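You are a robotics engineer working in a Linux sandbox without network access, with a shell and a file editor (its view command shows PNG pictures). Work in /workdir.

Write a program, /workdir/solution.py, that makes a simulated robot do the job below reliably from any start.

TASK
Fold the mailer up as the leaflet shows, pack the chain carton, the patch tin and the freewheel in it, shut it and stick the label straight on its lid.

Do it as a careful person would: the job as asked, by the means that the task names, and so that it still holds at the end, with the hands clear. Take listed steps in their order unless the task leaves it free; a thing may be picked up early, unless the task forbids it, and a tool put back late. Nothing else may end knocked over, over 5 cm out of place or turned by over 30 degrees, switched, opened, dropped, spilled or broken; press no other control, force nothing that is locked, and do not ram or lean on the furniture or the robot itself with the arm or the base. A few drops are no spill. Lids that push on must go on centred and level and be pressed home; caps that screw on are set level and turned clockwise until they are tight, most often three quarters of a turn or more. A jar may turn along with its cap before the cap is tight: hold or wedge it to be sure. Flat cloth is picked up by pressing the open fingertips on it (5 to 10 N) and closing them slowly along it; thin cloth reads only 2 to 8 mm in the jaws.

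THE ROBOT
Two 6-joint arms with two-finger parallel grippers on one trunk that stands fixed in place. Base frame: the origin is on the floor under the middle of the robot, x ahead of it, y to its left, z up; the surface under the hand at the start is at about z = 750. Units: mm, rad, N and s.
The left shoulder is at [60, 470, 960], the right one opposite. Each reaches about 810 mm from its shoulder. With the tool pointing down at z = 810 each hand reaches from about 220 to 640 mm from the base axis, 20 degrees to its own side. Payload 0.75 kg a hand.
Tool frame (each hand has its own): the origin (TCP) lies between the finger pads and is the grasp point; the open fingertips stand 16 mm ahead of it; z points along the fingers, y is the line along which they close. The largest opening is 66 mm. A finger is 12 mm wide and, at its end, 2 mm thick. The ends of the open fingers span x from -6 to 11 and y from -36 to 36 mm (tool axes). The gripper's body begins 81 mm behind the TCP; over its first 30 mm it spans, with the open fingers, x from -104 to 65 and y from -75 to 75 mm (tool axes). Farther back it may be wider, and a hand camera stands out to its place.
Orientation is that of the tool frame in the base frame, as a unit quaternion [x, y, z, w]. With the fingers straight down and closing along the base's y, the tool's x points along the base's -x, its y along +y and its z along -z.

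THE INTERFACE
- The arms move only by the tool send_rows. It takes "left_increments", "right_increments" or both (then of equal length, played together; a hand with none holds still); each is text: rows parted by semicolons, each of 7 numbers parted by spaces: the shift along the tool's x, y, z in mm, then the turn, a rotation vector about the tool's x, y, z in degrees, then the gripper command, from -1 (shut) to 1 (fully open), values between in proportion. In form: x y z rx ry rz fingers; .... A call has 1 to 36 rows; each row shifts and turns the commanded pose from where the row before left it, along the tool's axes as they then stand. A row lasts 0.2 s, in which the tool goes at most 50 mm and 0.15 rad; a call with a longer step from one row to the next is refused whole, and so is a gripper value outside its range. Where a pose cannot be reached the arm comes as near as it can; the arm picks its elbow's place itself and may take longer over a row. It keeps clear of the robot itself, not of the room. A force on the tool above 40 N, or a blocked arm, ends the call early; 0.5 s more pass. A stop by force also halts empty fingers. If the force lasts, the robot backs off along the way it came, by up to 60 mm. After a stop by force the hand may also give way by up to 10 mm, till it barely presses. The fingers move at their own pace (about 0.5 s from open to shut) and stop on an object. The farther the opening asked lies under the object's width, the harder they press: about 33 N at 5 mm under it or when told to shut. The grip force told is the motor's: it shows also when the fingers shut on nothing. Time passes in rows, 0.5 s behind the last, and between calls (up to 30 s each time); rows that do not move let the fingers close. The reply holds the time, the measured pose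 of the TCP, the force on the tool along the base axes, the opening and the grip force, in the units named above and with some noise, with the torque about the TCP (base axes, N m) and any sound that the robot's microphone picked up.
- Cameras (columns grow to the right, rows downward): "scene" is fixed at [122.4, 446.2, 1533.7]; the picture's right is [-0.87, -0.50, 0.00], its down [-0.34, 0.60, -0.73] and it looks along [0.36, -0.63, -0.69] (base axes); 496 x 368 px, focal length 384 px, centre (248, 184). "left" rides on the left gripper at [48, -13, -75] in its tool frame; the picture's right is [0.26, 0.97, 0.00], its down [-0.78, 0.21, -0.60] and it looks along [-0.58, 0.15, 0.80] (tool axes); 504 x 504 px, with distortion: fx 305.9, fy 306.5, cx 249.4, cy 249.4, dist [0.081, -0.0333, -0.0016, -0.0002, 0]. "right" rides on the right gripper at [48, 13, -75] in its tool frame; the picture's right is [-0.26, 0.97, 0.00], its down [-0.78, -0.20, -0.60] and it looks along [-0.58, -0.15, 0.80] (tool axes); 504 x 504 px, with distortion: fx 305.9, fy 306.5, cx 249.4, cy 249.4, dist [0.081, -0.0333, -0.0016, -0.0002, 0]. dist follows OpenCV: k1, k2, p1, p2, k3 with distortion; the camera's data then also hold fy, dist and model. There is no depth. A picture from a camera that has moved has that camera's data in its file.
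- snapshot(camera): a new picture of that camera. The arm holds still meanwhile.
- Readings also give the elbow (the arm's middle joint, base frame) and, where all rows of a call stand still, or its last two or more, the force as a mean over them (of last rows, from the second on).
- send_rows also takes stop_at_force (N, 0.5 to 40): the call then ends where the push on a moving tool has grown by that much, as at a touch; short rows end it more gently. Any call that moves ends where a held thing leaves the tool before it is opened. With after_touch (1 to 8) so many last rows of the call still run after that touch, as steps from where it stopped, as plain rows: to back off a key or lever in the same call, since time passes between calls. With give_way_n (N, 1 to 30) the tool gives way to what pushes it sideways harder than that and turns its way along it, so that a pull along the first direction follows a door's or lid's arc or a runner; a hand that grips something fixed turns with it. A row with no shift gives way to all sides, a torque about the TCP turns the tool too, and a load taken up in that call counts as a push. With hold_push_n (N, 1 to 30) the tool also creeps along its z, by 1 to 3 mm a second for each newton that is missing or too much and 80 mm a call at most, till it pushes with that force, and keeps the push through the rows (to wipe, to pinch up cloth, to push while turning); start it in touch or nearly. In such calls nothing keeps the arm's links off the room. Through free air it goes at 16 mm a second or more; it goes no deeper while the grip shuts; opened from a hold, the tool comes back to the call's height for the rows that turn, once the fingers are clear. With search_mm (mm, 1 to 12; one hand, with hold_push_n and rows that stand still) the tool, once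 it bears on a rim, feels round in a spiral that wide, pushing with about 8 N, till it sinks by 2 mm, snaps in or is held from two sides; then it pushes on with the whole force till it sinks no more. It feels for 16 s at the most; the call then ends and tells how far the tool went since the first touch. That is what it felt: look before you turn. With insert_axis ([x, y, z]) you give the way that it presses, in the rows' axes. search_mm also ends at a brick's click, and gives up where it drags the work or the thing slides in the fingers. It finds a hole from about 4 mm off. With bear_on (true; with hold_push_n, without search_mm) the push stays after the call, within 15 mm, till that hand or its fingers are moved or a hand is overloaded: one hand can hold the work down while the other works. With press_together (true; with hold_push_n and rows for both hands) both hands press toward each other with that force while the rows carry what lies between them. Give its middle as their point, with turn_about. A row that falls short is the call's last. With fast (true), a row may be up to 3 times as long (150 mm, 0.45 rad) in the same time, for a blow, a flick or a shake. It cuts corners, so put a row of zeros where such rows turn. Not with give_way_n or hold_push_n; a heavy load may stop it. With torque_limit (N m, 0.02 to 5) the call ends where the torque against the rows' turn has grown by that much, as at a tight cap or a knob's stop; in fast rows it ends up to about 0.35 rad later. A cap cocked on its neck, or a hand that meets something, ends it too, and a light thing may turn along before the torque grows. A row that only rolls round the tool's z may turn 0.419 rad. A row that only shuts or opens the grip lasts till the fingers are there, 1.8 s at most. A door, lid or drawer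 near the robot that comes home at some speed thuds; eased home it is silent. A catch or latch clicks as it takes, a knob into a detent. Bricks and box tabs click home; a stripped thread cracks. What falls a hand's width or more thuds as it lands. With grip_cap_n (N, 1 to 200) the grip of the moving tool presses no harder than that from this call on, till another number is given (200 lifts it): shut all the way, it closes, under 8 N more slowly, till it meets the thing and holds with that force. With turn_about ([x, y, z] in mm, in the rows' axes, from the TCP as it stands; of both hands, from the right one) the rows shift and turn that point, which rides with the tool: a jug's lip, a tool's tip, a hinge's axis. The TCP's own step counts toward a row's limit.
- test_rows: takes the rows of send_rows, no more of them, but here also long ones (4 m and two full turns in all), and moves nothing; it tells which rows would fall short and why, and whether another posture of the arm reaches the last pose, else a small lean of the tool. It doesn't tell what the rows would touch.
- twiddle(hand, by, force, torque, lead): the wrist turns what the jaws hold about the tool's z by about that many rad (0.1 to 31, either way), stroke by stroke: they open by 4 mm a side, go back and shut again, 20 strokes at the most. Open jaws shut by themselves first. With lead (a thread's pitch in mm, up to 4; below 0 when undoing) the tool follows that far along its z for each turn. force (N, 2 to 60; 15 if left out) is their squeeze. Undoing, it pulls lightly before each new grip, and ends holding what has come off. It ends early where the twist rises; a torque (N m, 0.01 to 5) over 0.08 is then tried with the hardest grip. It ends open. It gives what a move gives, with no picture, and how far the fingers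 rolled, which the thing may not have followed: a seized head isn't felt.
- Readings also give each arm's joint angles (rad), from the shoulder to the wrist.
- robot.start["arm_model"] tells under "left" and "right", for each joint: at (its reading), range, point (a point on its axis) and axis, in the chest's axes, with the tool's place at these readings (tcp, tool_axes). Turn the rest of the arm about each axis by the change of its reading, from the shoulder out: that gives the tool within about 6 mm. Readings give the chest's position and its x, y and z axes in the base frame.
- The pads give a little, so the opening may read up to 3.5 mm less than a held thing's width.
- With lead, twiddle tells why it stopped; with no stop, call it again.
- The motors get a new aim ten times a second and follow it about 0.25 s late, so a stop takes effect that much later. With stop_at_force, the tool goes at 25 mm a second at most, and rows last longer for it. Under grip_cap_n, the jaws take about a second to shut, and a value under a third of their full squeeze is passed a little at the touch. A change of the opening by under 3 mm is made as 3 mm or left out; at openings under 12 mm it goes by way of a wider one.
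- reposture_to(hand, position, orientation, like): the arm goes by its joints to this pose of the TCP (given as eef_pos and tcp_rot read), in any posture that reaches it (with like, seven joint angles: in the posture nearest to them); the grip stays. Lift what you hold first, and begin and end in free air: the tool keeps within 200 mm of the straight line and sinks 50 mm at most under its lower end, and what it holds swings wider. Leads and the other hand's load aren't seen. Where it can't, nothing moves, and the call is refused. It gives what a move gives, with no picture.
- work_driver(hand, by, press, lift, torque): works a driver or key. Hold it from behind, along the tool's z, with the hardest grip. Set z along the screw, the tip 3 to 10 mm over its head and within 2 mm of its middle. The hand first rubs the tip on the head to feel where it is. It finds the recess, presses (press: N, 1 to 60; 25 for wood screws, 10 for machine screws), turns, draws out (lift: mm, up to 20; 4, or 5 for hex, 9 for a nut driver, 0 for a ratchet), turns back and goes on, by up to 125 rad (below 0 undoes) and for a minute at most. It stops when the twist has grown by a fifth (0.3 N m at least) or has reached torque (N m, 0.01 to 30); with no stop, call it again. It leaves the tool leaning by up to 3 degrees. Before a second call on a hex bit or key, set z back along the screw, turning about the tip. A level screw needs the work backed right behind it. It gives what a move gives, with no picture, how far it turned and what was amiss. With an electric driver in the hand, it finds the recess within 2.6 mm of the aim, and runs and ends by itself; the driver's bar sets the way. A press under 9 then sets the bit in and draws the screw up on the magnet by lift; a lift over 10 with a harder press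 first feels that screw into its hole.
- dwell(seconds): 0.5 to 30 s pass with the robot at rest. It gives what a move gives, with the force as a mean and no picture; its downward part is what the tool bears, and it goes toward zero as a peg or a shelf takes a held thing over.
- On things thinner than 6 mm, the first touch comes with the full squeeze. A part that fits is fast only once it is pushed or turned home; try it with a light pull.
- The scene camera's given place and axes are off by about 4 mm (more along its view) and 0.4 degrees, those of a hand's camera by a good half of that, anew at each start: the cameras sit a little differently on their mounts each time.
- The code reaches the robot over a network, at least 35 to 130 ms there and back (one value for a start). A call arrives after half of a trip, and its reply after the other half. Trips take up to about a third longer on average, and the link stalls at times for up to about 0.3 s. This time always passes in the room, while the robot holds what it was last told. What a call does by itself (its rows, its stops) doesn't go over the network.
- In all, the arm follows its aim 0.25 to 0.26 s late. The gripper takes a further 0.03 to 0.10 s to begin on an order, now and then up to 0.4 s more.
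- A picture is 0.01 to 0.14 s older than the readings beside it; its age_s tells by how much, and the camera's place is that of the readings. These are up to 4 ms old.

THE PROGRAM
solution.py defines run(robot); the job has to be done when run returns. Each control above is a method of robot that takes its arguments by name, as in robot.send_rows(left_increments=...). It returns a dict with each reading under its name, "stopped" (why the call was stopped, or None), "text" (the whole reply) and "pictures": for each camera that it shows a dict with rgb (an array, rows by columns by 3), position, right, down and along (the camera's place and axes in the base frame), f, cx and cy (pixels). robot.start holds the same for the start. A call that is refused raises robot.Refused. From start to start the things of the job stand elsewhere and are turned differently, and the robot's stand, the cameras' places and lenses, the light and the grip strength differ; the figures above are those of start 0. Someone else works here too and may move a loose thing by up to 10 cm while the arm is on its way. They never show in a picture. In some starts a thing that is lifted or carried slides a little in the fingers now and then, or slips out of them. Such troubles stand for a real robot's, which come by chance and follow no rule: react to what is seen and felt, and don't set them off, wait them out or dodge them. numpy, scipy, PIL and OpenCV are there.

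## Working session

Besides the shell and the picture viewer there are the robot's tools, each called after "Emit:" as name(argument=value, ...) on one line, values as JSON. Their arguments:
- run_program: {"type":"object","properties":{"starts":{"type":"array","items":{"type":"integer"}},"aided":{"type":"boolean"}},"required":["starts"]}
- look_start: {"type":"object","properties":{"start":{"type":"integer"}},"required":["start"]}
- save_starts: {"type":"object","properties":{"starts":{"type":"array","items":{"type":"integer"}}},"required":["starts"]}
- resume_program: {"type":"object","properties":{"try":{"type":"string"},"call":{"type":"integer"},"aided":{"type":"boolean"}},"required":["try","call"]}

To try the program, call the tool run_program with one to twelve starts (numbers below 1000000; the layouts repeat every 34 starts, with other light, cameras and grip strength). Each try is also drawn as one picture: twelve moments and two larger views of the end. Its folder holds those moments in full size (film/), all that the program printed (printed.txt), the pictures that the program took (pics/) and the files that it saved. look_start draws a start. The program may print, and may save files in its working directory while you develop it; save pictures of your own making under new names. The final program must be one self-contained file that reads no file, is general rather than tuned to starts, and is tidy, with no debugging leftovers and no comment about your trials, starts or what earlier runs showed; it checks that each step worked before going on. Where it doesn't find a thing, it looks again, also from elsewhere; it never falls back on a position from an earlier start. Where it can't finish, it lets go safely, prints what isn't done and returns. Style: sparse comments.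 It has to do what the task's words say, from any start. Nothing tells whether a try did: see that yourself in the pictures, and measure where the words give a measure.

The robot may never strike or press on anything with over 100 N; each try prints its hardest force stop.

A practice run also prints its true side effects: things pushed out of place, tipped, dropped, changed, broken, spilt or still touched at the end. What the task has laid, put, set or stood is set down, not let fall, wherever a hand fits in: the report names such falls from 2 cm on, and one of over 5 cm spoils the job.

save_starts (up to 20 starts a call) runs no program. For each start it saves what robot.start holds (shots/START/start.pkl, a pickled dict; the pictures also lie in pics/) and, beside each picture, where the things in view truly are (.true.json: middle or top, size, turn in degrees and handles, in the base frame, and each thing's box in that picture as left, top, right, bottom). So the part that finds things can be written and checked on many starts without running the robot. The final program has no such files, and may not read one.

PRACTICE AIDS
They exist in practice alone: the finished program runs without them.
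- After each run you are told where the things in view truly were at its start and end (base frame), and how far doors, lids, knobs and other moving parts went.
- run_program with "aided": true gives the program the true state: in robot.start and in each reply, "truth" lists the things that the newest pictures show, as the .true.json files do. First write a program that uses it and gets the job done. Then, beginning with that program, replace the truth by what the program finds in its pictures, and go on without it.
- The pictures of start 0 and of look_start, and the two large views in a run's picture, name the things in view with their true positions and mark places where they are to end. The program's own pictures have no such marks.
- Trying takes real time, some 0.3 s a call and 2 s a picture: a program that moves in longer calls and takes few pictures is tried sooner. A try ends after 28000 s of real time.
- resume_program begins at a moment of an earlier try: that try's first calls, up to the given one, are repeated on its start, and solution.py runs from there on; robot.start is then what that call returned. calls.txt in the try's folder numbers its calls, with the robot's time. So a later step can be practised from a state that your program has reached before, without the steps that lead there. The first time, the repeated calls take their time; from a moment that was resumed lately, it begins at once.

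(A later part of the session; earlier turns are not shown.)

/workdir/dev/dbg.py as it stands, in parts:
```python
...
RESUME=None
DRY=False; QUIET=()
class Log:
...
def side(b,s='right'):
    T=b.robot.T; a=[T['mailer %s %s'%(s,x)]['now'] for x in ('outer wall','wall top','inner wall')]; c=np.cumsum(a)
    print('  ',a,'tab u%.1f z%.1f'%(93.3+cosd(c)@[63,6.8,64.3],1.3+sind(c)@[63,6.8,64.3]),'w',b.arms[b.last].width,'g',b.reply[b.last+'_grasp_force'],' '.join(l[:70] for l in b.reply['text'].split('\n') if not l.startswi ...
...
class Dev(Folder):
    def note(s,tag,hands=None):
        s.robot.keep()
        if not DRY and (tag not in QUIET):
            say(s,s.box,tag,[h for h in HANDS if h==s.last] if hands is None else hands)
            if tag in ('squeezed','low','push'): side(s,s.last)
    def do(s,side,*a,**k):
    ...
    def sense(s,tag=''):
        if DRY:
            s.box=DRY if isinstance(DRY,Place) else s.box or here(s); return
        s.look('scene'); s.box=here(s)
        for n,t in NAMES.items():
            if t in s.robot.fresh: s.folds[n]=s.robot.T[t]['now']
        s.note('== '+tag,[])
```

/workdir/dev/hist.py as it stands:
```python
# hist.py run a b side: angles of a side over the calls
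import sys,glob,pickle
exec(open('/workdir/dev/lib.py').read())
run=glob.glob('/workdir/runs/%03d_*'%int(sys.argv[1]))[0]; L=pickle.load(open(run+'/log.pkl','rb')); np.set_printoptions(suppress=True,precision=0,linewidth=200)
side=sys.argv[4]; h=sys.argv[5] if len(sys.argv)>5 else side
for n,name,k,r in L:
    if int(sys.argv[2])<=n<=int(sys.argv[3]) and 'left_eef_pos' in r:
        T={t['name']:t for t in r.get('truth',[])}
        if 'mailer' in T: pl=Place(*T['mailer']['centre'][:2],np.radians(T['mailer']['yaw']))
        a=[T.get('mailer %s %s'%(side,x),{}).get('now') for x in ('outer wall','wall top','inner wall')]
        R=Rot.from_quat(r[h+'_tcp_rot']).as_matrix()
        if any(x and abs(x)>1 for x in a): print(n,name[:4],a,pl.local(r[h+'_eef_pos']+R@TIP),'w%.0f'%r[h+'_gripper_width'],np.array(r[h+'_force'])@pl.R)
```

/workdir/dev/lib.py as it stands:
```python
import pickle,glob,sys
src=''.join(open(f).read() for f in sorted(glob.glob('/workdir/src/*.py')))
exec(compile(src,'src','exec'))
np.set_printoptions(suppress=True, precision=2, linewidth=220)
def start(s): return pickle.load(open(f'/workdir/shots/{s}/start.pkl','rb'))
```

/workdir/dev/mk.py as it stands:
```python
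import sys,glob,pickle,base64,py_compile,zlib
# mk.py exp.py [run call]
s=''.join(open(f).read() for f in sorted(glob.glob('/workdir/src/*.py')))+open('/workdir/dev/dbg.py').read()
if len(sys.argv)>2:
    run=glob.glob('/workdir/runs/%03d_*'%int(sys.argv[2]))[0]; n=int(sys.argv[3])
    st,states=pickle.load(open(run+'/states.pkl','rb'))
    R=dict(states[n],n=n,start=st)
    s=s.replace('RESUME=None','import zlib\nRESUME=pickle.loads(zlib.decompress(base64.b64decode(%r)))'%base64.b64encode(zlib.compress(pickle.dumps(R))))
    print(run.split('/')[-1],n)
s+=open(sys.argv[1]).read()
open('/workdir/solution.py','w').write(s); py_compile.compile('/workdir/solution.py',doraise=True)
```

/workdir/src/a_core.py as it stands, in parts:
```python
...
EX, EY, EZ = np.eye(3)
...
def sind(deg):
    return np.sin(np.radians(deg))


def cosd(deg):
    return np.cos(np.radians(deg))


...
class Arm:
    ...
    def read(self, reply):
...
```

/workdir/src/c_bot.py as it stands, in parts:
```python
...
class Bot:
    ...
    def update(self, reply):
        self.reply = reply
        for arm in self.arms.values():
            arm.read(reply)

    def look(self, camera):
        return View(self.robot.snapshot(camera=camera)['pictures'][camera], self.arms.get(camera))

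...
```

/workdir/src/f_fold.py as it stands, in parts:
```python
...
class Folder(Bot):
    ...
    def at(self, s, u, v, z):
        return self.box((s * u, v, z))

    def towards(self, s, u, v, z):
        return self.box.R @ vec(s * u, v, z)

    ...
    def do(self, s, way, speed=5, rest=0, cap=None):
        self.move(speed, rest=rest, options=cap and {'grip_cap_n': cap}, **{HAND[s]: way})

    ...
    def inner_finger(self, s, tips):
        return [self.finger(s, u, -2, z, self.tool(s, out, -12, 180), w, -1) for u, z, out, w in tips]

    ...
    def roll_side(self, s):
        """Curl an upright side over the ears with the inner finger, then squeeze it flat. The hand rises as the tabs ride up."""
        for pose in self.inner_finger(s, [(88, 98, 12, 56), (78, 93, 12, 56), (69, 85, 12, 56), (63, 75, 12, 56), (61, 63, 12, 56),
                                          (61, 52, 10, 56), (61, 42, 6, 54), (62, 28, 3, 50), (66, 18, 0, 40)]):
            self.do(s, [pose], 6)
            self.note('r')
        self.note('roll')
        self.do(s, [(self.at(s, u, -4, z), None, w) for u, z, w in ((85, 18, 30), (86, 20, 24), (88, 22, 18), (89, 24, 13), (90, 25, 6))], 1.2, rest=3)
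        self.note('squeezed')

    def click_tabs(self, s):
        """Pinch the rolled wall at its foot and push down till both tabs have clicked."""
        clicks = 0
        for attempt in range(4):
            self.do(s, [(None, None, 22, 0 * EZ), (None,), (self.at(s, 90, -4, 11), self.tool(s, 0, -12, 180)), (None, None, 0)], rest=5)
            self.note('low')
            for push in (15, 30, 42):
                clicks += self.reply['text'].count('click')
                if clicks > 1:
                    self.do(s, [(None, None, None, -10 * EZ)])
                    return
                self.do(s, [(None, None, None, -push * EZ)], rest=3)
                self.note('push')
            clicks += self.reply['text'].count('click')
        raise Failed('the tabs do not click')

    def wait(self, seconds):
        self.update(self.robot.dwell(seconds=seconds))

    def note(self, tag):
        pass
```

Emit:
resume_program(try="071_start19", call=304, aided=true)

```text
start 19: the program ran to its end; ended at 620 s after 66 calls; force stops 0; side effects: spares box is still touched; spares box left back ear is still touched; spares box right side is still touched; spares box right inner is still touched; picture: runs/072_start19/film.png
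truly, at the start (base frame, mm): mailer middle [372.0, -137.0, 751.0], turned -95.0 degrees; chain carton middle [560.0, 206.0, 759.0], turned 68.0 degrees; mailer inside top [376.0, -137.0, 753.0], turned -95.0 degrees; patch tin middle [429.0, 210.0, 758.0], turned 79.0 degrees; freewheel middle [348.0, 291.0, 758.0], turned 173.0 degrees; mailer left inner wall middle [390.0, 56.0, 751.0], turned to 0.0 degrees (shut 90.0, open 0.0); mailer left wall top middle [387.0, 22.0, 751.0], turned to 0.0 degrees (shut 90.0, open 0.0); mailer left outer wall middle [383.0, -13.0, 751.0], turned to -0.0 degrees (shut 90.0, open 0.0); mailer left front ear middle [296.0, -14.0, 751.0], turned to -0.0 degrees (shut 90.0, open 0.0); mailer front wall middle [284.0, -129.0, 751.0], turned to 0.0 degrees (shut 90.0, open 0.0); mailer right front ear middle [275.0, -243.0, 751.0], turned to -0.0 degrees (shut 90.0, open 0.0); mailer left back ear middle [469.0, -31.0, 751.0], turned to 0.0 degrees (shut 90.0, open 0.0); mailer right outer wall middle [360.0, -261.0, 751.0], turned to -0.0 degrees (shut 90.0, open 0.0); mailer back wall middle [460.0, -145.0, 751.0], turned to -0.0 degrees (shut 90.0, open 0.0); mailer right wall top middle [357.0, -296.0, 751.0], turned to 0.0 degrees (shut 90.0, open 0.0); mailer right back ear middle [447.0, -260.0, 751.0], turned to 0.0 degrees (shut 90.0, open 0.0)
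truly, at the end (base frame, mm): mailer middle [365.0, -7.0, 751.0], turned -89.0 degrees; chain carton middle [560.0, 206.0, 759.0], turned 68.0 degrees; mailer inside top [369.0, -7.0, 753.0], turned -89.0 degrees; patch tin middle [440.0, 252.0, 758.0], turned 64.0 degrees; freewheel middle [348.0, 291.0, 758.0], turned 173.0 degrees; label middle [484.0, -493.0, 825.0], turned -111.0 degrees; mailer right outer wall middle [366.0, -100.0, 783.0], turned to 90.3 degrees (shut 90.0, open 0.0); mailer right inner wall middle [366.0, -94.0, 787.0], turned to 118.3 degrees (shut 90.0, open 0.0); mailer left back ear middle [395.0, 85.0, 781.0], turned to 86.6 degrees (shut 90.0, open 0.0); mailer left front ear middle [333.0, 83.0, 782.0], turned to 88.2 degrees (shut 90.0, open 0.0); mailer right wall top middle [366.0, -97.0, 816.0], turned to 61.4 degrees (shut 90.0, open 0.0); mailer left outer wall middle [364.0, 118.0, 752.0], turned to 0.8 degrees (shut 90.0, open 0.0); mailer left wall top middle [363.0, 153.0, 752.0], turned to 0.1 degrees (shut 90.0, open 0.0); mailer left lid wing middle [419.0, 99.0, 870.0], turned to 0.6 degrees (shut 90.0, open 0.0); mailer back wall middle [421.0, -7.0, 783.0], turned to 91.4 degrees (shut 90.0, open 0.0); mailer front wall middle [308.0, -8.0, 783.0], turned to 89.9 degrees (shut 90.0, open 0.0)
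truly, parts that move: mailer left inner wall turns from 90 (shut) to 0 (open) degrees: 0 at the start, 0 to 0 on the way, 0 at the end; mailer left wall top turns from 90 (shut) to 0 (open) degrees: 0 at the start, 0 to 0.1 on the way, 0.1 at the end; mailer left outer wall turns from 90 (shut) to 0 (open) degrees: -0 at the start, -0 to 1.3 on the way, 0.8 at the end; mailer left front ear turns from 90 (shut) to 0 (open) degrees: -0 at the start, -0 to 90.1 on the way, 88.2 at the end; mailer front wall turns from 90 (shut) to 0 (open) degrees: 0 at the start, 0 to 89.9 on the way, 89.9 at the end; mailer right front ear turns from 90 (shut) to 0 (open) degrees: -0 at the start, -0 to 92.2 on the way, 89.9 at the end; mailer left back ear turns from 90 (shut) to 0 (open) degrees: 0 at the start, 0 to 90.3 on the way, 86.6 at the end; mailer right outer wall turns from 90 (shut) to 0 (open) degrees: -0 at the start, -0 to 90.5 on the way, 90.3 at the end
9.9 -1.7 10.5] e[-0.1  2.3 -0.5] F[-8  4 23] w8 [367 -2 751 y-90 t0] BW91 LBE89 LFE89 RFE90 RIW119 ROW90 RWT61 
   [90.4, 60.6, 119.0] tab u86.9 z3.3 w 8.5 g 22.0 
346 push r [90.1 -2.1  9.5] e[ 0.1  1.9 -1.5] F[-11  10  26] w8 [367 -2 751 y-90 t0] BW91 LBE89 LFE89 RFE90 RIW118 ROW90 RWT62 
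   [90.3, 61.7, 118.0] tab u87.0 z3.2 w 8.5 g 21.6 
348 low r [92.2 -3.7  6. ] e[ 2.2  0.3 -5. ] F[ 2 -2  0] w8 [366 -5 752 y-90 t0] BW91 LBE88 LFE89 RFE90 RIW120 ROW90 RWT60 
   [90.4, 60.1, 119.5] tab u86.9 z3.3 w 8.5 g 22.4 
350 push r [92.5 -3.8  5. ] e[ 2.5  0.2 -6. ] F[-4  3 10] w8 [366 -5 751 y-90 t0] BW91 LBE87 LFE89 RFE90 RIW119 ROW90 RWT60 
   [90.4, 60.3, 119.3] tab u86.9 z3.3 w 8.5 g 21.7 
352 push r [92.7 -3.7  5. ] e[ 2.7  0.3 -6. ] F[-4  4 21] w8 [366 -5 751 y-90 t0] BW91 LBE87 LFE89 RFE90 RIW119 ROW90 RWT61 
   [90.4, 60.8, 118.8] tab u86.9 z3.3 w 8.5 g 21.9 
354 push r [93.  -3.7  4.7] e[ 3.   0.4 -6.3] F[-14  13  29] w8 [366 -5 751 y-90 t0] BW91 LBE87 LFE89 RFE90 RIW118 ROW90 RWT62 
   [90.3, 61.8, 117.9] tab u87.0 z3.2 w 8.5 g 22.0 
356 low r [93.  -3.7  7.4] e[ 3.   0.3 -3.6] F[ 4 -3  1] w8 [366 -6 753 y-89 t1] BW91 LBE88 LFE89 RFE90 RIW120 ROW90 RWT60 
   [90.4, 59.5, 120.1] tab u87.0 z3.4 w 8.5 g 22.5 
358 push r [93.4 -4.   5.3] e[ 3.4 -0.  -5.7] F[-2  3  8] w8 [366 -6 751 y-90 t0] BW91 LBE87 LFE89 RFE90 RIW120 ROW90 RWT60 
   [90.4, 59.9, 119.7] tab u87.0 z3.4 w 8.5 g 22.4 
360 push r [93.7 -4.   5.3] e[ 3.7  0.1 -5.7] F[-10   8  18] w8 [366 -6 751 y-90 t0] BW91 LBE87 LFE89 RFE90 RIW119 ROW90 RWT60 
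   [90.4, 60.5, 119.1] tab u86.9 z3.3 w 8.5 g 21.9 
362 push r [93.9 -3.9  5.2] e[ 3.9  0.1 -5.8] F[-15  14  26] w8 [365 -6 751 y-90 t0] BW91 LBE87 LFE89 RFE90 RIW118 ROW90 RWT62 
   [90.3, 61.5, 118.1] tab u86.9 z3.2 w 8.5 g 22.3 
364 low r [94.3 -5.1  5.8] e[ 4.3 -1.  -5.2] F[1 0 0] w8 [365 -7 752 y-89 t0] BW91 LBE87 LFE88 RFE90 RIW120 ROW90 RWT60 
   [90.4, 59.8, 119.8] tab u87.0 z3.4 w 8.5 g 21.9 
366 push r [94.4 -4.8  5.2] e[ 4.4 -0.8 -5.8] F[-4  4 10] w8 [365 -7 751 y-89 t0] BW91 LBE87 LFE88 RFE90 RIW120 ROW90 RWT60 
   [90.4, 60.1, 119.5] tab u86.9 z3.3 w 8.5 g 21.9 
368 push r [94.6 -4.8  5.2] e[ 4.6 -0.7 -5.8] F[-6  7 19] w8 [365 -7 751 y-89 t0] BW91 LBE87 LFE88 RFE90 RIW119 ROW90 RWT61 
   [90.4, 60.6, 119.1] tab u87.0 z3.3 w 8.5 g 22.0 
370 push r [94.9 -4.8  5.2] e[ 4.8 -0.7 -5.8] F[-5  6 24] w8 [365 -7 751 y-89 t0] BW91 LBE87 LFE88 RFE90 RIW118 ROW90 RWT61 
   [90.4, 61.3, 118.4] tab u87.0 z3.2 w 8.5 g 21.9 
FAILED the tabs do not click
```

```bash
cd /workdir && head -26 runs/072_start19/printed.txt | cut -c1-170; python3 dev/hist.py 63 225 256 right | cut -c1-120
```

```text
306 eased l [-91.1  21.7  34.4] e[-0.3 -1.3 -1.2] F[ 0  0 -3] w2 [370 -4 751 y-88 t0] BW85 FW90 LFE89 RFE92 ROW48 
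311 == back [371 -3 753 y-88 t1] BW84 FW90 LBE87 LFE89 
315 upright r [127.9   2.6  99. ] e[-0.7  4.1  2.9] F[ 7 -6  1] w56 [370 -2 753 y-88 t1] LBE88 LFE89 RFE92 RIW4 ROW87 RWT4 
317 firm l [-91.4  19.7  29.2] e[-0.6 -2.2 -0.9] F[ 0 -1 20] w2 [368 -1 752 y-89 t0] LBE90 LFE89 RFE92 RIW4 RLW-7 ROW87 RWT4 
319 r r [117.4   3.4  94.1] e[2.  4.7 1.9] F[ 8 -5  3] w55 [368 -1 751 y-89 t0] LBE90 LFE89 RFE92 RIW9 RLW-6 ROW87 RWT9 
321 r r [105.8   3.6  90.7] e[0.4 5.  3.5] F[10 -5  5] w55 [368 -1 751 y-89 t0] LBE90 LFE89 RFE92 RIW18 RLW-7 ROW89 RWT15 
323 r r [96.9  3.6 83.2] e[0.6 5.  4. ] F[10 -6  5] w55 [368 0 751 y-89 t0] LBE90 LFE89 RFE92 RIW38 RLW-6 ROW90 RWT17 
325 r r [92.   3.8 74.9] e[1.6 5.2 5.6] F[ 9 -5  7] w55 [368 0 751 y-89 t0] LBE90 LFE89 RFE92 RIW58 RLW-5 ROW90 RWT17 
327 r r [86.9  4.  63.6] e[-1.5  5.4  6.4] F[ 5 -2  7] w56 [368 0 751 y-89 t0] LBE90 LFE89 RFE92 RIW81 RLW-3 ROW90 RWT18 
329 r r [86.8  3.  52.8] e[-1.8  4.5  5.7] F[ 7 -5  5] w56 [368 -1 751 y-89 t0] LBE90 LFE89 RFE92 RIW101 RLW-3 ROW90 RWT18 
331 r r [84.3  1.5 43.8] e[-3.6  3.2  4.6] F[ 7 -5  4] w53 [368 -1 751 y-89 t0] LBE90 LFE89 RFE92 RIW115 RLW-3 ROW90 RWT17 
333 r r [83.4  1.6 30.9] e[-3.6  3.5  4.2] F[ 6 -5  4] w51 [368 -1 751 y-89 t0] LBE90 LFE89 RFE92 RIW128 RLW-3 ROW90 RWT16 
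335 r r [82.2  1.  22. ] e[-3.8  3.   4. ] F[ 7 -5  4] w40 [368 -1 751 y-89 t0] FW90 LBE89 LFE89 RFE91 RIW138 ROW90 RWT16 
335 roll r [82.2  1.  22. ] e[-3.8  3.   4. ] F[ 7 -5  4] w40 [368 -1 751 y-89 t0] FW90 LBE89 LFE89 RFE91 RIW138 ROW90 RWT16 
337 squeezed r [87.8 -3.9 23.9] e[-2.2  0.1 -1.1] F[-10   5  -6] w10 [366 -2 753 y-90 t1] BW92 LBE89 LFE89 RFE90 RIW125 ROW90 RWT52 
   [90.5, 52.4, 124.6] tab u84.5 z4.2 w 10.3 g 12.4 
340 low r [89.5 -1.9 11.2] e[-0.5  2.2  0.2] F[-1  0  6] w8 [367 -2 751 y-90 t0] BW91 LBE89 LFE89 RFE90 RIW122 ROW90 RWT58 
   [90.5, 57.7, 121.7] tab u86.9 z3.6 w 8.5 g 21.8 
342 push r [89.8 -1.7 11.1] e[-0.2  2.4  0.1] F[-1  1 14] w8 [367 -2 751 y-90 t0] BW91 LBE89 LFE89 RFE90 RIW120 ROW90 RWT59 
   [90.4, 59.4, 120.2] tab u87.0 z3.4 w 8.5 g 21.3 
344 push r [89.9 -1.7 10.5] e[-0.1  2.3 -0.5] F[-8  4 23] w8 [367 -2 751 y-90 t0] BW91 LBE89 LFE89 RFE90 RIW119 ROW90 RWT61 
   [90.4, 60.6, 119.0] tab u86.9 z3.3 w 8.5 g 22.0 
346 push r [90.1 -2.1  9.5] e[ 0.1  1.9 -1.5] F[-11  10  26] w8 [367 -2 751 y-90 t0] BW91 LBE89 LFE89 RFE90 RIW118 ROW90 RWT62 
   [90.3, 61.7, 118.0] tab u87.0 z3.2 w 8.5 g 21.6 
348 low r [92.2 -3.7  6. ] e[ 2.2  0.3 -5. ] F[ 2 -2  0] w8 [366 -5 752 y-90 t0] BW91 LBE88 LFE89 RFE90 RIW120 ROW90 RWT60 
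   [90.4, 60.1, 119.5] tab u86.9 z3.3 w 8.5 g 22.4 
239 star [88.8, 93.3, 59.0] [87.  4. 23.] w40 [-2.  1.  4.]
241 send [88.9, 95.6, 57.9] [86.  4. 19.] w40 [ 7. -4.  3.]
243 send [89.0, 97.0, 59.0] [84.  3. 20.] w30 [ 6. -3.  3.]
245 send [89.4, 98.4, 62.0] [86.  2. 21.] w25 [-10.   6.  -5.]
247 send [89.0, 85.8, 80.1] [88.  2. 22.] w20 [-12.   8.  -7.]
249 send [89.2, 75.1, 96.2] [90.  2. 24.] w15 [-13.   7.  -7.]
251 send [89.9, 69.3, 109.3] [93.  1. 25.] w10 [ 5. -2.  0.]
253 send [90.2, 71.1, 109.1] [93.  1. 25.] w8 [-3.  3.  8.]
255 send [89.8, 69.4, 109.3] [93. -0. 23.] w40 [-3.  2.  0.]
```

```bash
cd /workdir && python3 - <<'E'
s=open('src/f_fold.py').read()
old=s[s.index("        for pose in self.inner_finger(s, [(88, 98"):s.index("            self.do(s, [pose], 6)\n            self.note('r')")]
new='''        for pose in self.inner_finger(s, [(104, 84, 12, 56), (94, 82, 12, 56), (86, 80, 12, 56), (79, 76, 12, 56), (73, 68, 12, 56), (68, 56, 10, 56),
                                          (63, 42, 6, 54), (62, 28, 3, 50), (66, 18, 0, 40)]):
'''
s=s.replace(old,new)
s=s.replace("for attempt in range(4):\n            self.do(s, [(None, None, 22","for attempt in range(2):\n            self.do(s, [(None, None, 22")
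open('src/f_fold.py','w').write(s)
E
cat > dev/e36.py <<'E'
QUIET=()
@guarded
def run(b,robot,V):
    if DRY: b.folds.update({'right outer':0,'right top':0,'right inner':0})
    b.roll_side(1); b.look('right'); b.click_tabs(1); b.sense()
E
sed -i "s/    print('  ',a,'tab u%.1f z%.1f'%(93.3+cosd(c)@\[63,6.8,64.3\],1.3+sind(c)@\[63,6.8,64.3\]).*/    print('   tab u%.1f z%.1f'%(93.3+cosd(c)@[63,6.8,64.3],1.3+sind(c)@[63,6.8,64.3]))/" dev/dbg.py
python3 dev/mk.py dev/e36.py 72 317 && python3 dev/dry.py
```

```text
072_start19 317
FAILED the tabs do not click
```

Emit:
resume_program(try="072_start19", call=317, aided=true)

```text
start 19: the program ran to its end; ended at 595 s after 37 calls; force stops 0; side effects: spares box is still touched; spares box left back ear is still touched; spares box right side is still touched; spares box right inner is still touched; picture: runs/073_start19/film.png
truly, at the start (base frame, mm): mailer middle [372.0, -137.0, 751.0], turned -95.0 degrees; chain carton middle [560.0, 206.0, 759.0], turned 68.0 degrees; mailer inside top [376.0, -137.0, 753.0], turned -95.0 degrees; patch tin middle [429.0, 210.0, 758.0], turned 79.0 degrees; freewheel middle [348.0, 291.0, 758.0], turned 173.0 degrees; mailer left inner wall middle [390.0, 56.0, 751.0], turned to 0.0 degrees (shut 90.0, open 0.0); mailer left wall top middle [387.0, 22.0, 751.0], turned to 0.0 degrees (shut 90.0, open 0.0); mailer left outer wall middle [383.0, -13.0, 751.0], turned to -0.0 degrees (shut 90.0, open 0.0); mailer left front ear middle [296.0, -14.0, 751.0], turned to -0.0 degrees (shut 90.0, open 0.0); mailer front wall middle [284.0, -129.0, 751.0], turned to 0.0 degrees (shut 90.0, open 0.0); mailer right front ear middle [275.0, -243.0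, 751.0], turned to -0.0 degrees (shut 90.0, open 0.0); mailer left back ear middle [469.0, -31.0, 751.0], turned to 0.0 degrees (shut 90.0, open 0.0); mailer right outer wall middle [360.0, -261.0, 751.0], turned to -0.0 degrees (shut 90.0, open 0.0); mailer back wall middle [460.0, -145.0, 751.0], turned to -0.0 degrees (shut 90.0, open 0.0); mailer right wall top middle [357.0, -296.0, 751.0], turned to 0.0 degrees (shut 90.0, open 0.0); mailer right back ear middle [447.0, -260.0, 751.0], turned to 0.0 degrees (shut 90.0, open 0.0)
truly, at the end (base frame, mm): mailer middle [368.0, -5.0, 751.0], turned -89.0 degrees; chain carton middle [560.0, 206.0, 759.0], turned 68.0 degrees; patch tin middle [440.0, 252.0, 758.0], turned 64.0 degrees; freewheel middle [348.0, 291.0, 758.0], turned 173.0 degrees; label middle [484.0, -493.0, 825.0], turned -111.0 degrees; mailer right outer wall middle [370.0, -98.0, 783.0], turned to 90.1 degrees (shut 90.0, open 0.0); mailer right inner wall middle [370.0, -92.0, 786.0], turned to 112.9 degrees (shut 90.0, open 0.0); mailer left back ear middle [396.0, 87.0, 781.0], turned to 86.7 degrees (shut 90.0, open 0.0); mailer left front ear middle [334.0, 85.0, 782.0], turned to 88.2 degrees (shut 90.0, open 0.0); mailer right wall top middle [370.0, -95.0, 816.0], turned to 67.1 degrees (shut 90.0, open 0.0); mailer left outer wall middle [365.0, 120.0, 752.0], turned to 0.6 degrees (shut 90.0, open 0.0); mailer left wall top middle [364.0, 155.0, 752.0], turned to 0.1 degrees (shut 90.0, open 0.0); mailer left lid wing middle [420.0, 102.0, 870.0], turned to 0.7 degrees (shut 90.0, open 0.0); mailer front wall middle [311.0, -6.0, 783.0], turned to 89.4 degrees (shut 90.0, open 0.0); mailer back wall middle [423.0, -3.0, 783.0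], turned to 91.4 degrees (shut 90.0, open 0.0); mailer left inner wall middle [363.0, 189.0, 753.0], turned to -0.0 degrees (shut 90.0, open 0.0)
truly, parts that move: mailer left inner wall turns from 90 (shut) to 0 (open) degrees: 0 at the start, 0 to 0 on the way, -0 at the end; mailer left wall top turns from 90 (shut) to 0 (open) degrees: 0 at the start, 0 to 0.1 on the way, 0.1 at the end; mailer left outer wall turns from 90 (shut) to 0 (open) degrees: -0 at the start, -0 to 1.1 on the way, 0.6 at the end; mailer left front ear turns from 90 (shut) to 0 (open) degrees: -0 at the start, -0 to 89.8 on the way, 88.2 at the end; mailer front wall turns from 90 (shut) to 0 (open) degrees: 0 at the start, 0 to 89.7 on the way, 89.4 at the end; mailer right front ear turns from 90 (shut) to 0 (open) degrees: -0 at the start, -0 to 99.2 on the way, 89.7 at the end; mailer left back ear turns from 90 (shut) to 0 (open) degrees: 0 at the start, 0 to 90.3 on the way, 86.7 at the end; mailer right outer wall turns from 90 (shut) to 0 (open) degrees: -0 at the start, -0 to 90.7 on the way, 90.1 at the end
[-1  0  4] w56 [368 -1 751 y-89 t0] BW92 LBE90 LFE89 RBE102 RFE92 RLW-7 ROW87 
321 r r [122.5   1.4  76.4] e[1.2 2.7 0.2] F[ 9 -7  2] w55 [368 -1 751 y-89 t0] BW92 LBE90 LFE89 RBE102 RFE92 RLW-7 ROW87 
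323 r r [116.6   2.5  75.9] e[3.2 3.9 1.7] F[13 -8  6] w55 [368 -1 751 y-89 t0] BW92 LBE90 LFE89 RBE102 RFE92 RLW-9 ROW90 
325 r r [111.7   2.8  74.7] e[5.3 4.2 4.5] F[17 -9  9] w54 [369 0 751 y-89 t0] BW92 LBE90 LFE89 RBE102 RFE99 RLW-9 ROW91 
327 r r [102.3   3.9  67.7] e[1.9 5.3 5.5] F[12 -6  9] w55 [369 0 751 y-89 t0] BW92 LBE90 LFE89 RBE102 RFE99 RLW-2 ROW91 
329 r r [93.7  5.8 60.8] e[-1.8  7.3  9.6] F[ 8 -4  8] w56 [369 0 751 y-89 t0] BW92 LBE90 LFE89 RBE102 RFE94 RLW-2 ROW90 
331 r r [86.   2.3 45.2] e[-3.8  4.   6. ] F[ 4 -3  4] w53 [369 0 751 y-89 t0] BW91 LBE89 LFE89 RBE102 RFE92 RLW-2 ROW90 
333 r r [83.4  1.5 31.3] e[-3.5  3.3  4.6] F[ 6 -5  4] w51 [369 0 751 y-89 t0] BW91 LBE89 LFE89 RBE100 RFE92 RLW-2 ROW90 
335 r r [83.   1.  21.5] e[-3.   3.   3.5] F[ 6 -4  3] w40 [369 0 751 y-89 t0] BW91 FW90 LBE89 LFE89 RBE96 RFE92 ROW90 
335 roll r [83.   1.  21.5] e[-3.   3.   3.5] F[ 6 -4  3] w40 [369 0 751 y-89 t0] BW91 FW90 LBE89 LFE89 RBE96 RFE92 ROW90 
337 squeezed r [87.3 -4.4 22. ] e[-2.7 -0.4 -3. ] F[-9  4 -2] w9 [369 -1 753 y-89 t1] BW91 FW89 LBE89 LFE89 RBE90 RFE90 ROW90 
   tab u84.0 z134.8
340 low r [88.8 -2.  11.8] e[-1.2  2.1  0.8] F[ 2 -4  4] w8 [368 -2 751 y-89 t0] BW91 FW89 LBE88 LFE89 RIW116 ROW90 RWT64 
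   tab u87.0 z3.0
342 push r [89.  -1.6 11.8] e[-1.   2.4  0.8] F[ 1 -2 17] w8 [368 -2 751 y-89 t0] BW91 FW89 LBE88 LFE89 RIW116 ROW90 RWT64 
   tab u87.0 z3.0
344 push r [89.6 -1.6 11.1] e[-0.4  2.4  0.1] F[-10   7  24] w8 [368 -2 751 y-89 t0] BW91 FW89 LBE88 LFE89 RIW115 ROW90 RWT64 
   tab u87.0 z2.9
346 push r [89.7 -2.  10.2] e[-0.3  2.  -0.8] F[-11   9  25] w8 [368 -2 751 y-89 t0] BW91 FW89 LBE88 LFE89 RIW114 ROW90 RWT66 
   tab u87.0 z2.8
348 low r [91.9 -3.4  6. ] e[ 1.9  0.7 -5. ] F[-3  1  0] w8 [368 -5 752 y-89 t0] BW91 FW89 LBE87 LFE88 RIW114 ROW90 RWT66 
   tab u87.0 z2.8
350 push r [92.1 -3.6  5.2] e[ 2.1  0.5 -5.8] F[-2  1 10] w8 [368 -5 751 y-89 t0] BW91 FW89 LBE87 LFE88 RIW114 ROW90 RWT66 
   tab u87.0 z2.8
352 push r [92.4 -3.5  5.2] e[ 2.4  0.6 -5.8] F[-10   9  20] w8 [368 -5 751 y-89 t0] BW91 FW89 LBE87 LFE88 RIW114 ROW90 RWT66 
   tab u87.0 z2.7
354 push r [92.6 -3.4  4.8] e[ 2.6  0.6 -6.2] F[-14  13  29] w8 [368 -5 751 y-89 t0] BW91 FW89 LBE87 LFE88 RIW113 ROW90 RWT67 
   tab u87.0 z2.6
FAILED the tabs do not click
```

```bash
cd /workdir && python3 - <<'E'
s=open('src/f_fold.py').read()
old=s[s.index("        for pose in self.inner_finger(s, [(104, 84"):s.index("        self.note('roll')")]
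new='''        self.do(s, self.inner_finger(s, [(104, 83, 12, 56), (96, 82, 12, 56)]), 6)
        for a in (15, 35, 55, 75, 95, 115):
            pose, = self.inner_finger(s, [(93.3 - 17 * sind(a), 64.3 + 17 * cosd(a), 12, 56)])
            self.do(s, [(*pose, self.towards(s, -cosd(a), 0, -sind(a)) * 7)], 3)
            self.note('r')
        self.wait(6)
        for pose in self.inner_finger(s, [(70, 50, 10, 56), (63, 40, 6, 54), (62, 28, 3, 50), (66, 18, 0, 40)]):
            self.do(s, [(*pose, 0 * EZ)], 6)
            self.note('r')
'''
s=s.replace(old,new)
open('src/f_fold.py','w').write(s)
s=open('dev/dbg.py').read()
s=s.replace("        if not DRY and (tag not in QUIET):\n","        if not DRY and (tag not in QUIET):\n            if tag in PEEK: s.look(s.last)\n").replace("DRY=False; QUIET=()","DRY=False; QUIET=(); PEEK=()")
open('dev/dbg.py','w').write(s)
E
sed -i "s/^QUIET=()/PEEK=('r','squeezed')/" dev/e36.py
python3 dev/mk.py dev/e36.py 72 317 && python3 dev/dry.py
```

```text
072_start19 317
FAILED the tabs do not click
```

Emit:
resume_program(try="072_start19", call=317, aided=true)

```text
start 19: the program ran to its end; ended at 605 s after 53 calls; force stops 0; side effects: spares box is still touched; spares box left back ear is still touched; spares box right side is still touched; spares box right inner is still touched; picture: runs/074_start19/film.png
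truly, at the start (base frame, mm): mailer middle [372.0, -137.0, 751.0], turned -95.0 degrees; chain carton middle [560.0, 206.0, 759.0], turned 68.0 degrees; mailer inside top [376.0, -137.0, 753.0], turned -95.0 degrees; patch tin middle [429.0, 210.0, 758.0], turned 79.0 degrees; freewheel middle [348.0, 291.0, 758.0], turned 173.0 degrees; mailer left inner wall middle [390.0, 56.0, 751.0], turned to 0.0 degrees (shut 90.0, open 0.0); mailer left wall top middle [387.0, 22.0, 751.0], turned to 0.0 degrees (shut 90.0, open 0.0); mailer left outer wall middle [383.0, -13.0, 751.0], turned to -0.0 degrees (shut 90.0, open 0.0); mailer left front ear middle [296.0, -14.0, 751.0], turned to -0.0 degrees (shut 90.0, open 0.0); mailer front wall middle [284.0, -129.0, 751.0], turned to 0.0 degrees (shut 90.0, open 0.0); mailer right front ear middle [275.0, -243.0, 751.0], turned to -0.0 degrees (shut 90.0, open 0.0); mailer left back ear middle [469.0, -31.0, 751.0], turned to 0.0 degrees (shut 90.0, open 0.0); mailer right outer wall middle [360.0, -261.0, 751.0], turned to -0.0 degrees (shut 90.0, open 0.0); mailer back wall middle [460.0, -145.0, 751.0], turned to -0.0 degrees (shut 90.0, open 0.0); mailer right wall top middle [357.0, -296.0, 751.0], turned to 0.0 degrees (shut 90.0, open 0.0); mailer right back ear middle [447.0, -260.0, 751.0], turned to 0.0 degrees (shut 90.0, open 0.0)
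truly, at the end (base frame, mm): mailer middle [366.0, -6.0, 751.0], turned -89.0 degrees; chain carton middle [560.0, 206.0, 759.0], turned 68.0 degrees; mailer inside top [370.0, -6.0, 753.0], turned -89.0 degrees; patch tin middle [440.0, 252.0, 758.0], turned 64.0 degrees; freewheel middle [348.0, 291.0, 758.0], turned 173.0 degrees; label middle [484.0, -493.0, 825.0], turned -111.0 degrees; mailer right outer wall middle [368.0, -99.0, 783.0], turned to 89.8 degrees (shut 90.0, open 0.0); mailer right inner wall middle [368.0, -93.0, 785.0], turned to 100.1 degrees (shut 90.0, open 0.0); mailer left back ear middle [395.0, 86.0, 781.0], turned to 86.6 degrees (shut 90.0, open 0.0); mailer left front ear middle [333.0, 84.0, 782.0], turned to 88.0 degrees (shut 90.0, open 0.0); mailer right wall top middle [368.0, -96.0, 815.0], turned to 80.3 degrees (shut 90.0, open 0.0); mailer left outer wall middle [364.0, 119.0, 752.0], turned to 0.5 degrees (shut 90.0, open 0.0); mailer left wall top middle [363.0, 154.0, 752.0], turned to 0.1 degrees (shut 90.0, open 0.0); mailer left lid wing middle [419.0, 101.0, 870.0], turned to 0.7 degrees (shut 90.0, open 0.0); mailer back wall middle [422.0, -5.0, 783.0], turned to 91.3 degrees (shut 90.0, open 0.0); mailer front wall middle [309.0, -7.0, 783.0], turned to 89.4 degrees (shut 90.0, open 0.0)
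truly, parts that move: mailer left inner wall turns from 90 (shut) to 0 (open) degrees: 0 at the start, 0 to 0 on the way, 0 at the end; mailer left wall top turns from 90 (shut) to 0 (open) degrees: 0 at the start, 0 to 0.1 on the way, 0.1 at the end; mailer left outer wall turns from 90 (shut) to 0 (open) degrees: -0 at the start, -0 to 2 on the way, 0.5 at the end; mailer left front ear turns from 90 (shut) to 0 (open) degrees: -0 at the start, -0 to 89.2 on the way, 88 at the end; mailer front wall turns from 90 (shut) to 0 (open) degrees: 0 at the start, 0 to 89.5 on the way, 89.4 at the end; mailer right front ear turns from 90 (shut) to 0 (open) degrees: -0 at the start, -0 to 97.7 on the way, 89.5 at the end; mailer left back ear turns from 90 (shut) to 0 (open) degrees: 0 at the start, 0 to 90.3 on the way, 86.6 at the end; mailer right outer wall turns from 90 (shut) to 0 (open) degrees: -0 at the start, -0 to 90.7 on the way, 89.8 at the end
72.2] e[0.3 2.7 3.9] F[11 -5 10] w55 [368 0 751 y-89 t0] BW92 LBE90 LFE89 RFE98 RIW13 RLW-6 ROW91 RWT40 
331 r r [103.1   1.2  66.9] e[-1.1  2.6  4. ] F[ 8 -5 11] w55 [368 0 751 y-89 t0] BW92 LBE90 LFE89 RFE98 RIW12 RLW-3 ROW91 RWT63 
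334 r r [103.2   1.3  65.2] e[-0.5  2.7  8.2] F[ 7 -4 18] w55 [368 0 751 y-89 t0] BW92 LBE90 LFE89 RFE93 RIW15 RLW-3 ROW90 RWT67 
337 r r [103.2   1.8  62.2] e[-2.1  3.2 10.8] F[ 1 -4 20] w56 [368 0 751 y-89 t0] BW92 LBE90 LFE89 RFE92 RIW31 ROW90 RWT70 
341 r r [95.5  1.5 49. ] e[-2.1  3.   3.8] F[ 7 -5  3] w56 [368 0 751 y-89 t0] BW91 LBE90 LFE89 RFE92 RIW34 ROW89 RWT96 
344 r r [87.   1.8 41.9] e[-2.8  3.5  4.7] F[ 7 -5  4] w53 [368 0 751 y-89 t0] BW91 LBE90 LFE89 RFE92 RIW38 ROW89 RWT96 
347 r r [84.   1.3 31.6] e[-3.   3.1  4.9] F[ 6 -5  4] w51 [368 0 751 y-89 t0] BW91 LBE89 LFE89 RFE90 RIW47 ROW89 RWT98 
350 r r [82.5  0.9 22.3] e[-3.5  2.9  4.3] F[ 6 -5  4] w40 [368 0 751 y-89 t0] BW91 FW90 LBE89 LFE89 RFE90 RIW57 ROW89 RWT98 
350 roll r [82.5  0.9 22.3] e[-3.5  2.9  4.3] F[ 6 -5  4] w40 [368 0 751 y-89 t0] BW91 FW90 LBE89 LFE89 RFE90 RIW57 ROW89 RWT98 
353 squeezed r [84.4 -3.3 26.8] e[-5.6  0.7  1.8] F[-14   6  -6] w18 [367 -2 754 y-90 t2] BW91 FW89 LBE89 LFE89 LOW2 RFE90 RIW89 ROW89 RWT80 
   tab u73.9 z2.8
356 low r [89.3  0.4 16.6] e[-0.7  4.4  5.6] F[ 2 -3 13] w8 [368 -2 751 y-89 t0] BW91 FW89 LBE89 LFE89 RFE90 RIW111 ROW90 RWT69 
   tab u87.0 z2.4
358 push r [89.5  0.6 16.4] e[-0.5  4.7  5.4] F[-1 -1 22] w8 [368 -2 751 y-89 t0] BW91 FW89 LBE88 LFE89 RFE90 RIW110 ROW90 RWT70 
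   tab u86.9 z2.3
360 push r [90.   0.1 15.7] e[-0.1  4.1  4.7] F[-2  4 26] w8 [368 -2 751 y-89 t0] BW91 FW89 LBE88 LFE89 RFE90 RIW109 ROW90 RWT71 
   tab u87.0 z2.2
362 push r [90.2 -0.9 12.6] e[0.1 3.1 1.6] F[-10   9  27] w8 [367 -2 751 y-89 t0] BW91 FW89 LBE88 LFE89 RFE90 RIW106 ROW90 RWT74 
   tab u87.1 z1.9
364 low r [93.1 -3.9  5.6] e[ 3.   0.1 -5.4] F[-2  1  1] w8 [366 -6 752 y-89 t0] BW91 FW89 LBE87 LFE88 RFE90 RIW102 ROW90 RWT78 
   tab u87.0 z1.4
366 push r [93.  -3.9  5.3] e[ 3.   0.1 -5.7] F[ 1  1 11] w8 [366 -6 751 y-89 t0] BW91 FW89 LBE87 LFE88 RFE90 RIW102 ROW90 RWT78 
   tab u87.0 z1.4
368 push r [93.3 -3.8  5.2] e[ 3.3  0.2 -5.8] F[-8  8 19] w8 [366 -6 751 y-89 t0] BW91 FW89 LBE87 LFE88 RFE90 RIW101 ROW90 RWT79 
   tab u87.0 z1.3
370 push r [93.5 -3.8  5.1] e[ 3.4  0.2 -5.9] F[-14  12  29] w8 [366 -6 751 y-89 t0] BW91 FW89 LBE87 LFE88 RFE90 RIW100 ROW90 RWT80 heard: click, click
   tab u87.0 z1.2
FAILED the tabs do not click
```

```bash
cd /workdir && cut -c1-150 runs/074_start19/printed.txt | head -14
```

```text
322 r r [116.    0.7  76.9] e[-0.2  2.1  1.9] F[13 -5  4] w54 [368 0 752 y-89 t0] BW92 LBE90 LFE89 RFE92 RIW7 RLW-9 ROW90 RWT9 
325 r r [110.8   0.9  75.3] e[-0.1  2.4  2.8] F[17 -7  9] w54 [368 0 751 y-89 t0] BW92 LBE90 LFE89 RFE98 RIW11 RLW-9 ROW91 RWT20 
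328 r r [107.    1.3  72.2] e[0.3 2.7 3.9] F[11 -5 10] w55 [368 0 751 y-89 t0] BW92 LBE90 LFE89 RFE98 RIW13 RLW-6 ROW91 RWT40 
331 r r [103.1   1.2  66.9] e[-1.1  2.6  4. ] F[ 8 -5 11] w55 [368 0 751 y-89 t0] BW92 LBE90 LFE89 RFE98 RIW12 RLW-3 ROW91 RWT63 
334 r r [103.2   1.3  65.2] e[-0.5  2.7  8.2] F[ 7 -4 18] w55 [368 0 751 y-89 t0] BW92 LBE90 LFE89 RFE93 RIW15 RLW-3 ROW90 RWT67 
337 r r [103.2   1.8  62.2] e[-2.1  3.2 10.8] F[ 1 -4 20] w56 [368 0 751 y-89 t0] BW92 LBE90 LFE89 RFE92 RIW31 ROW90 RWT70 
341 r r [95.5  1.5 49. ] e[-2.1  3.   3.8] F[ 7 -5  3] w56 [368 0 751 y-89 t0] BW91 LBE90 LFE89 RFE92 RIW34 ROW89 RWT96 
344 r r [87.   1.8 41.9] e[-2.8  3.5  4.7] F[ 7 -5  4] w53 [368 0 751 y-89 t0] BW91 LBE90 LFE89 RFE92 RIW38 ROW89 RWT96 
347 r r [84.   1.3 31.6] e[-3.   3.1  4.9] F[ 6 -5  4] w51 [368 0 751 y-89 t0] BW91 LBE89 LFE89 RFE90 RIW47 ROW89 RWT98 
350 r r [82.5  0.9 22.3] e[-3.5  2.9  4.3] F[ 6 -5  4] w40 [368 0 751 y-89 t0] BW91 FW90 LBE89 LFE89 RFE90 RIW57 ROW89 RWT98 
350 roll r [82.5  0.9 22.3] e[-3.5  2.9  4.3] F[ 6 -5  4] w40 [368 0 751 y-89 t0] BW91 FW90 LBE89 LFE89 RFE90 RIW57 ROW89 RWT98 
353 squeezed r [84.4 -3.3 26.8] e[-5.6  0.7  1.8] F[-14   6  -6] w18 [367 -2 754 y-90 t2] BW91 FW89 LBE89 LFE89 LOW2 RFE90 RIW89 ROW89 RWT80 
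   tab u73.9 z2.8
356 low r [89.3  0.4 16.6] e[-0.7  4.4  5.6] F[ 2 -3 13] w8 [368 -2 751 y-89 t0] BW91 FW89 LBE89 LFE89 RFE90 RIW111 ROW90 RWT69 
```

```bash
cd /workdir && cat > dev/e37.py <<'E'
PEEK=('open','push')
@guarded
def run(b,robot,V):
    s=1
    b.do(s,[(None,None,None,0*EZ),(None,None,24),(None,)],rest=2); b.note('open'); side(b)
    b.do(s,[(b.at(s,90,-4,80),),(None,None,0),(b.at(s,88,-4,80),)],12,rest=2)
    b.do(s,[(b.at(s,88,-4,69),)],4)
    for f in (8,16,24,32):
        b.do(s,[(None,None,None,-f*EZ)],rest=2); b.note('push')
    b.do(s,[(None,None,None,0*EZ),(b.at(s,88,-4,85),)],12); b.look('right')
    b.do(-1,[(None,None,None,0*EZ),(None,None,30)],rest=3); b.sense('let go'); side(b)
E
python3 dev/mk.py dev/e37.py 74 362 && python3 dev/dry.py
```

```text
074_start19 362
DRY b.do(s,[(None,None,None,0*EZ | b.do(s,[(None,None,None,0*EZ),(Non -> r:rail|right inner 3
```

Emit:
resume_program(try="074_start19", call=362, aided=true)

```text
start 19: the program ran to its end; ended at 616 s after 25 calls; force stops 0; side effects: none; picture: runs/075_start19/film.png
truly, at the start (base frame, mm): mailer middle [372.0, -137.0, 751.0], turned -95.0 degrees; chain carton middle [560.0, 206.0, 759.0], turned 68.0 degrees; mailer inside top [376.0, -137.0, 753.0], turned -95.0 degrees; patch tin middle [429.0, 210.0, 758.0], turned 79.0 degrees; freewheel middle [348.0, 291.0, 758.0], turned 173.0 degrees; mailer left inner wall middle [390.0, 56.0, 751.0], turned to 0.0 degrees (shut 90.0, open 0.0); mailer left wall top middle [387.0, 22.0, 751.0], turned to 0.0 degrees (shut 90.0, open 0.0); mailer left outer wall middle [383.0, -13.0, 751.0], turned to -0.0 degrees (shut 90.0, open 0.0); mailer left front ear middle [296.0, -14.0, 751.0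], turned to -0.0 degrees (shut 90.0, open 0.0); mailer front wall middle [284.0, -129.0, 751.0], turned to 0.0 degrees (shut 90.0, open 0.0); mailer right front ear middle [275.0, -243.0, 751.0], turned to -0.0 degrees (shut 90.0, open 0.0); mailer left back ear middle [469.0, -31.0, 751.0], turned to 0.0 degrees (shut 90.0, open 0.0); mailer right outer wall middle [360.0, -261.0, 751.0], turned to -0.0 degrees (shut 90.0, open 0.0); mailer back wall middle [460.0, -145.0, 751.0], turned to -0.0 degrees (shut 90.0, open 0.0); mailer right wall top middle [357.0, -296.0, 751.0], turned to 0.0 degrees (shut 90.0, open 0.0); mailer right back ear middle [447.0, -260.0, 751.0], turned to 0.0 degrees (shut 90.0, open 0.0)
truly, at the end (base frame, mm): mailer middle [368.0, -2.0, 751.0], turned -89.0 degrees; chain carton middle [560.0, 206.0, 759.0], turned 68.0 degrees; mailer inside top [372.0, -2.0, 753.0], turned -89.0 degrees; patch tin middle [440.0, 252.0, 758.0], turned 64.0 degrees; freewheel middle [348.0, 291.0, 758.0], turned 173.0 degrees; mailer left back ear middle [398.0, 88.0, 781.0], turned to 88.7 degrees (shut 90.0, open 0.0); mailer right wall top middle [369.0, -93.0, 815.0], turned to 86.1 degrees (shut 90.0, open 0.0); mailer left front ear middle [335.0, 87.0, 782.0], turned to 89.1 degrees (shut 90.0, open 0.0); mailer left outer wall middle [366.0, 123.0, 752.0], turned to 0.5 degrees (shut 90.0, open 0.0); mailer right lid wing middle [425.0, -107.0, 870.0], turned to -1.2 degrees (shut 90.0, open 0.0); mailer right inner wall middle [368.0, -89.0, 784.0], turned to 93.2 degrees (shut 90.0, open 0.0); mailer right outer wall middle [369.0, -96.0, 783.0], turned to 89.6 degrees (shut 90.0, open 0.0); mailer left wall top middle [366.0, 157.0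, 752.0], turned to 0.1 degrees (shut 90.0, open 0.0); mailer left lid wing middle [422.0, 103.0, 870.0], turned to 0.6 degrees (shut 90.0, open 0.0); mailer back wall middle [424.0, -2.0, 783.0], turned to 90.7 degrees (shut 90.0, open 0.0); mailer lid middle [423.0, -2.0, 869.0], turned to -0.8 degrees (shut 90.0, open 0.0)
truly, parts that move: mailer left inner wall turns from 90 (shut) to 0 (open) degrees: 0 at the start, 0 to 0 on the way, 0 at the end; mailer left wall top turns from 90 (shut) to 0 (open) degrees: 0 at the start, 0 to 0.1 on the way, 0.1 at the end; mailer left outer wall turns from 90 (shut) to 0 (open) degrees: -0 at the start, -0 to 2 on the way, 0.5 at the end; mailer left front ear turns from 90 (shut) to 0 (open) degrees: -0 at the start, -0 to 89.2 on the way, 89.1 at the end; mailer front wall turns from 90 (shut) to 0 (open) degrees: 0 at the start, 0 to 89.5 on the way, 89.4 at the end; mailer right front ear turns from 90 (shut) to 0 (open) degrees: -0 at the start, -0 to 97.7 on the way, 89.5 at the end; mailer left back ear turns from 90 (shut) to 0 (open) degrees: 0 at the start, 0 to 90.3 on the way, 88.7 at the end; mailer right outer wall turns from 90 (shut) to 0 (open) degrees: -0 at the start, -0 to 90.7 on the way, 89.6 at the end
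365 open r [91.9 -2.5 11.3] e[1.9 1.5 0.3] F[ 3 -2  2] w24 [367 -2 752 y-89 t0] BW91 FW89 LBE89 LFE89 RFE90 RIW102 ROW90 RWT77 
   tab u85.7 z1.6
372 push r [88.8 -1.5 68.6] e[ 0.8  2.5 -0.4] F[-2  3  9] w0 [367 -2 751 y-89 t0] BW91 LBE89 LFE89 RFE90 RIW101 ROW90 RWT78 
   tab u85.7 z1.4
375 push r [89.2 -1.6 68.3] e[ 1.2  2.4 -0.7] F[ 2  1 13] w0 [367 -2 751 y-89 t0] BW91 LBE88 LFE89 RFE90 RIW99 ROW90 RWT80 heard: click, click
   tab u85.8 z1.2
378 push r [89.3 -1.6 68.2] e[ 1.3  2.4 -0.8] F[-6  5 21] w0 [367 -2 751 y-89 t0] BW91 LBE88 LFE89 RFE90 RIW98 ROW90 RWT81 
   tab u85.8 z1.1
381 push r [89.4 -1.3 68. ] e[ 1.4  2.7 -1. ] F[-7  9 27] w0 [367 -2 751 y-89 t0] BW91 LBE88 LFE89 RFE90 RIW94 ROW90 RWT85 
   tab u85.8 z0.6
387 == let go [368 -2 751 y-89 t0] BW91 LBE89 LFE89 RIW93 ROW90 RWT86 
   tab u85.7 z0.5
```

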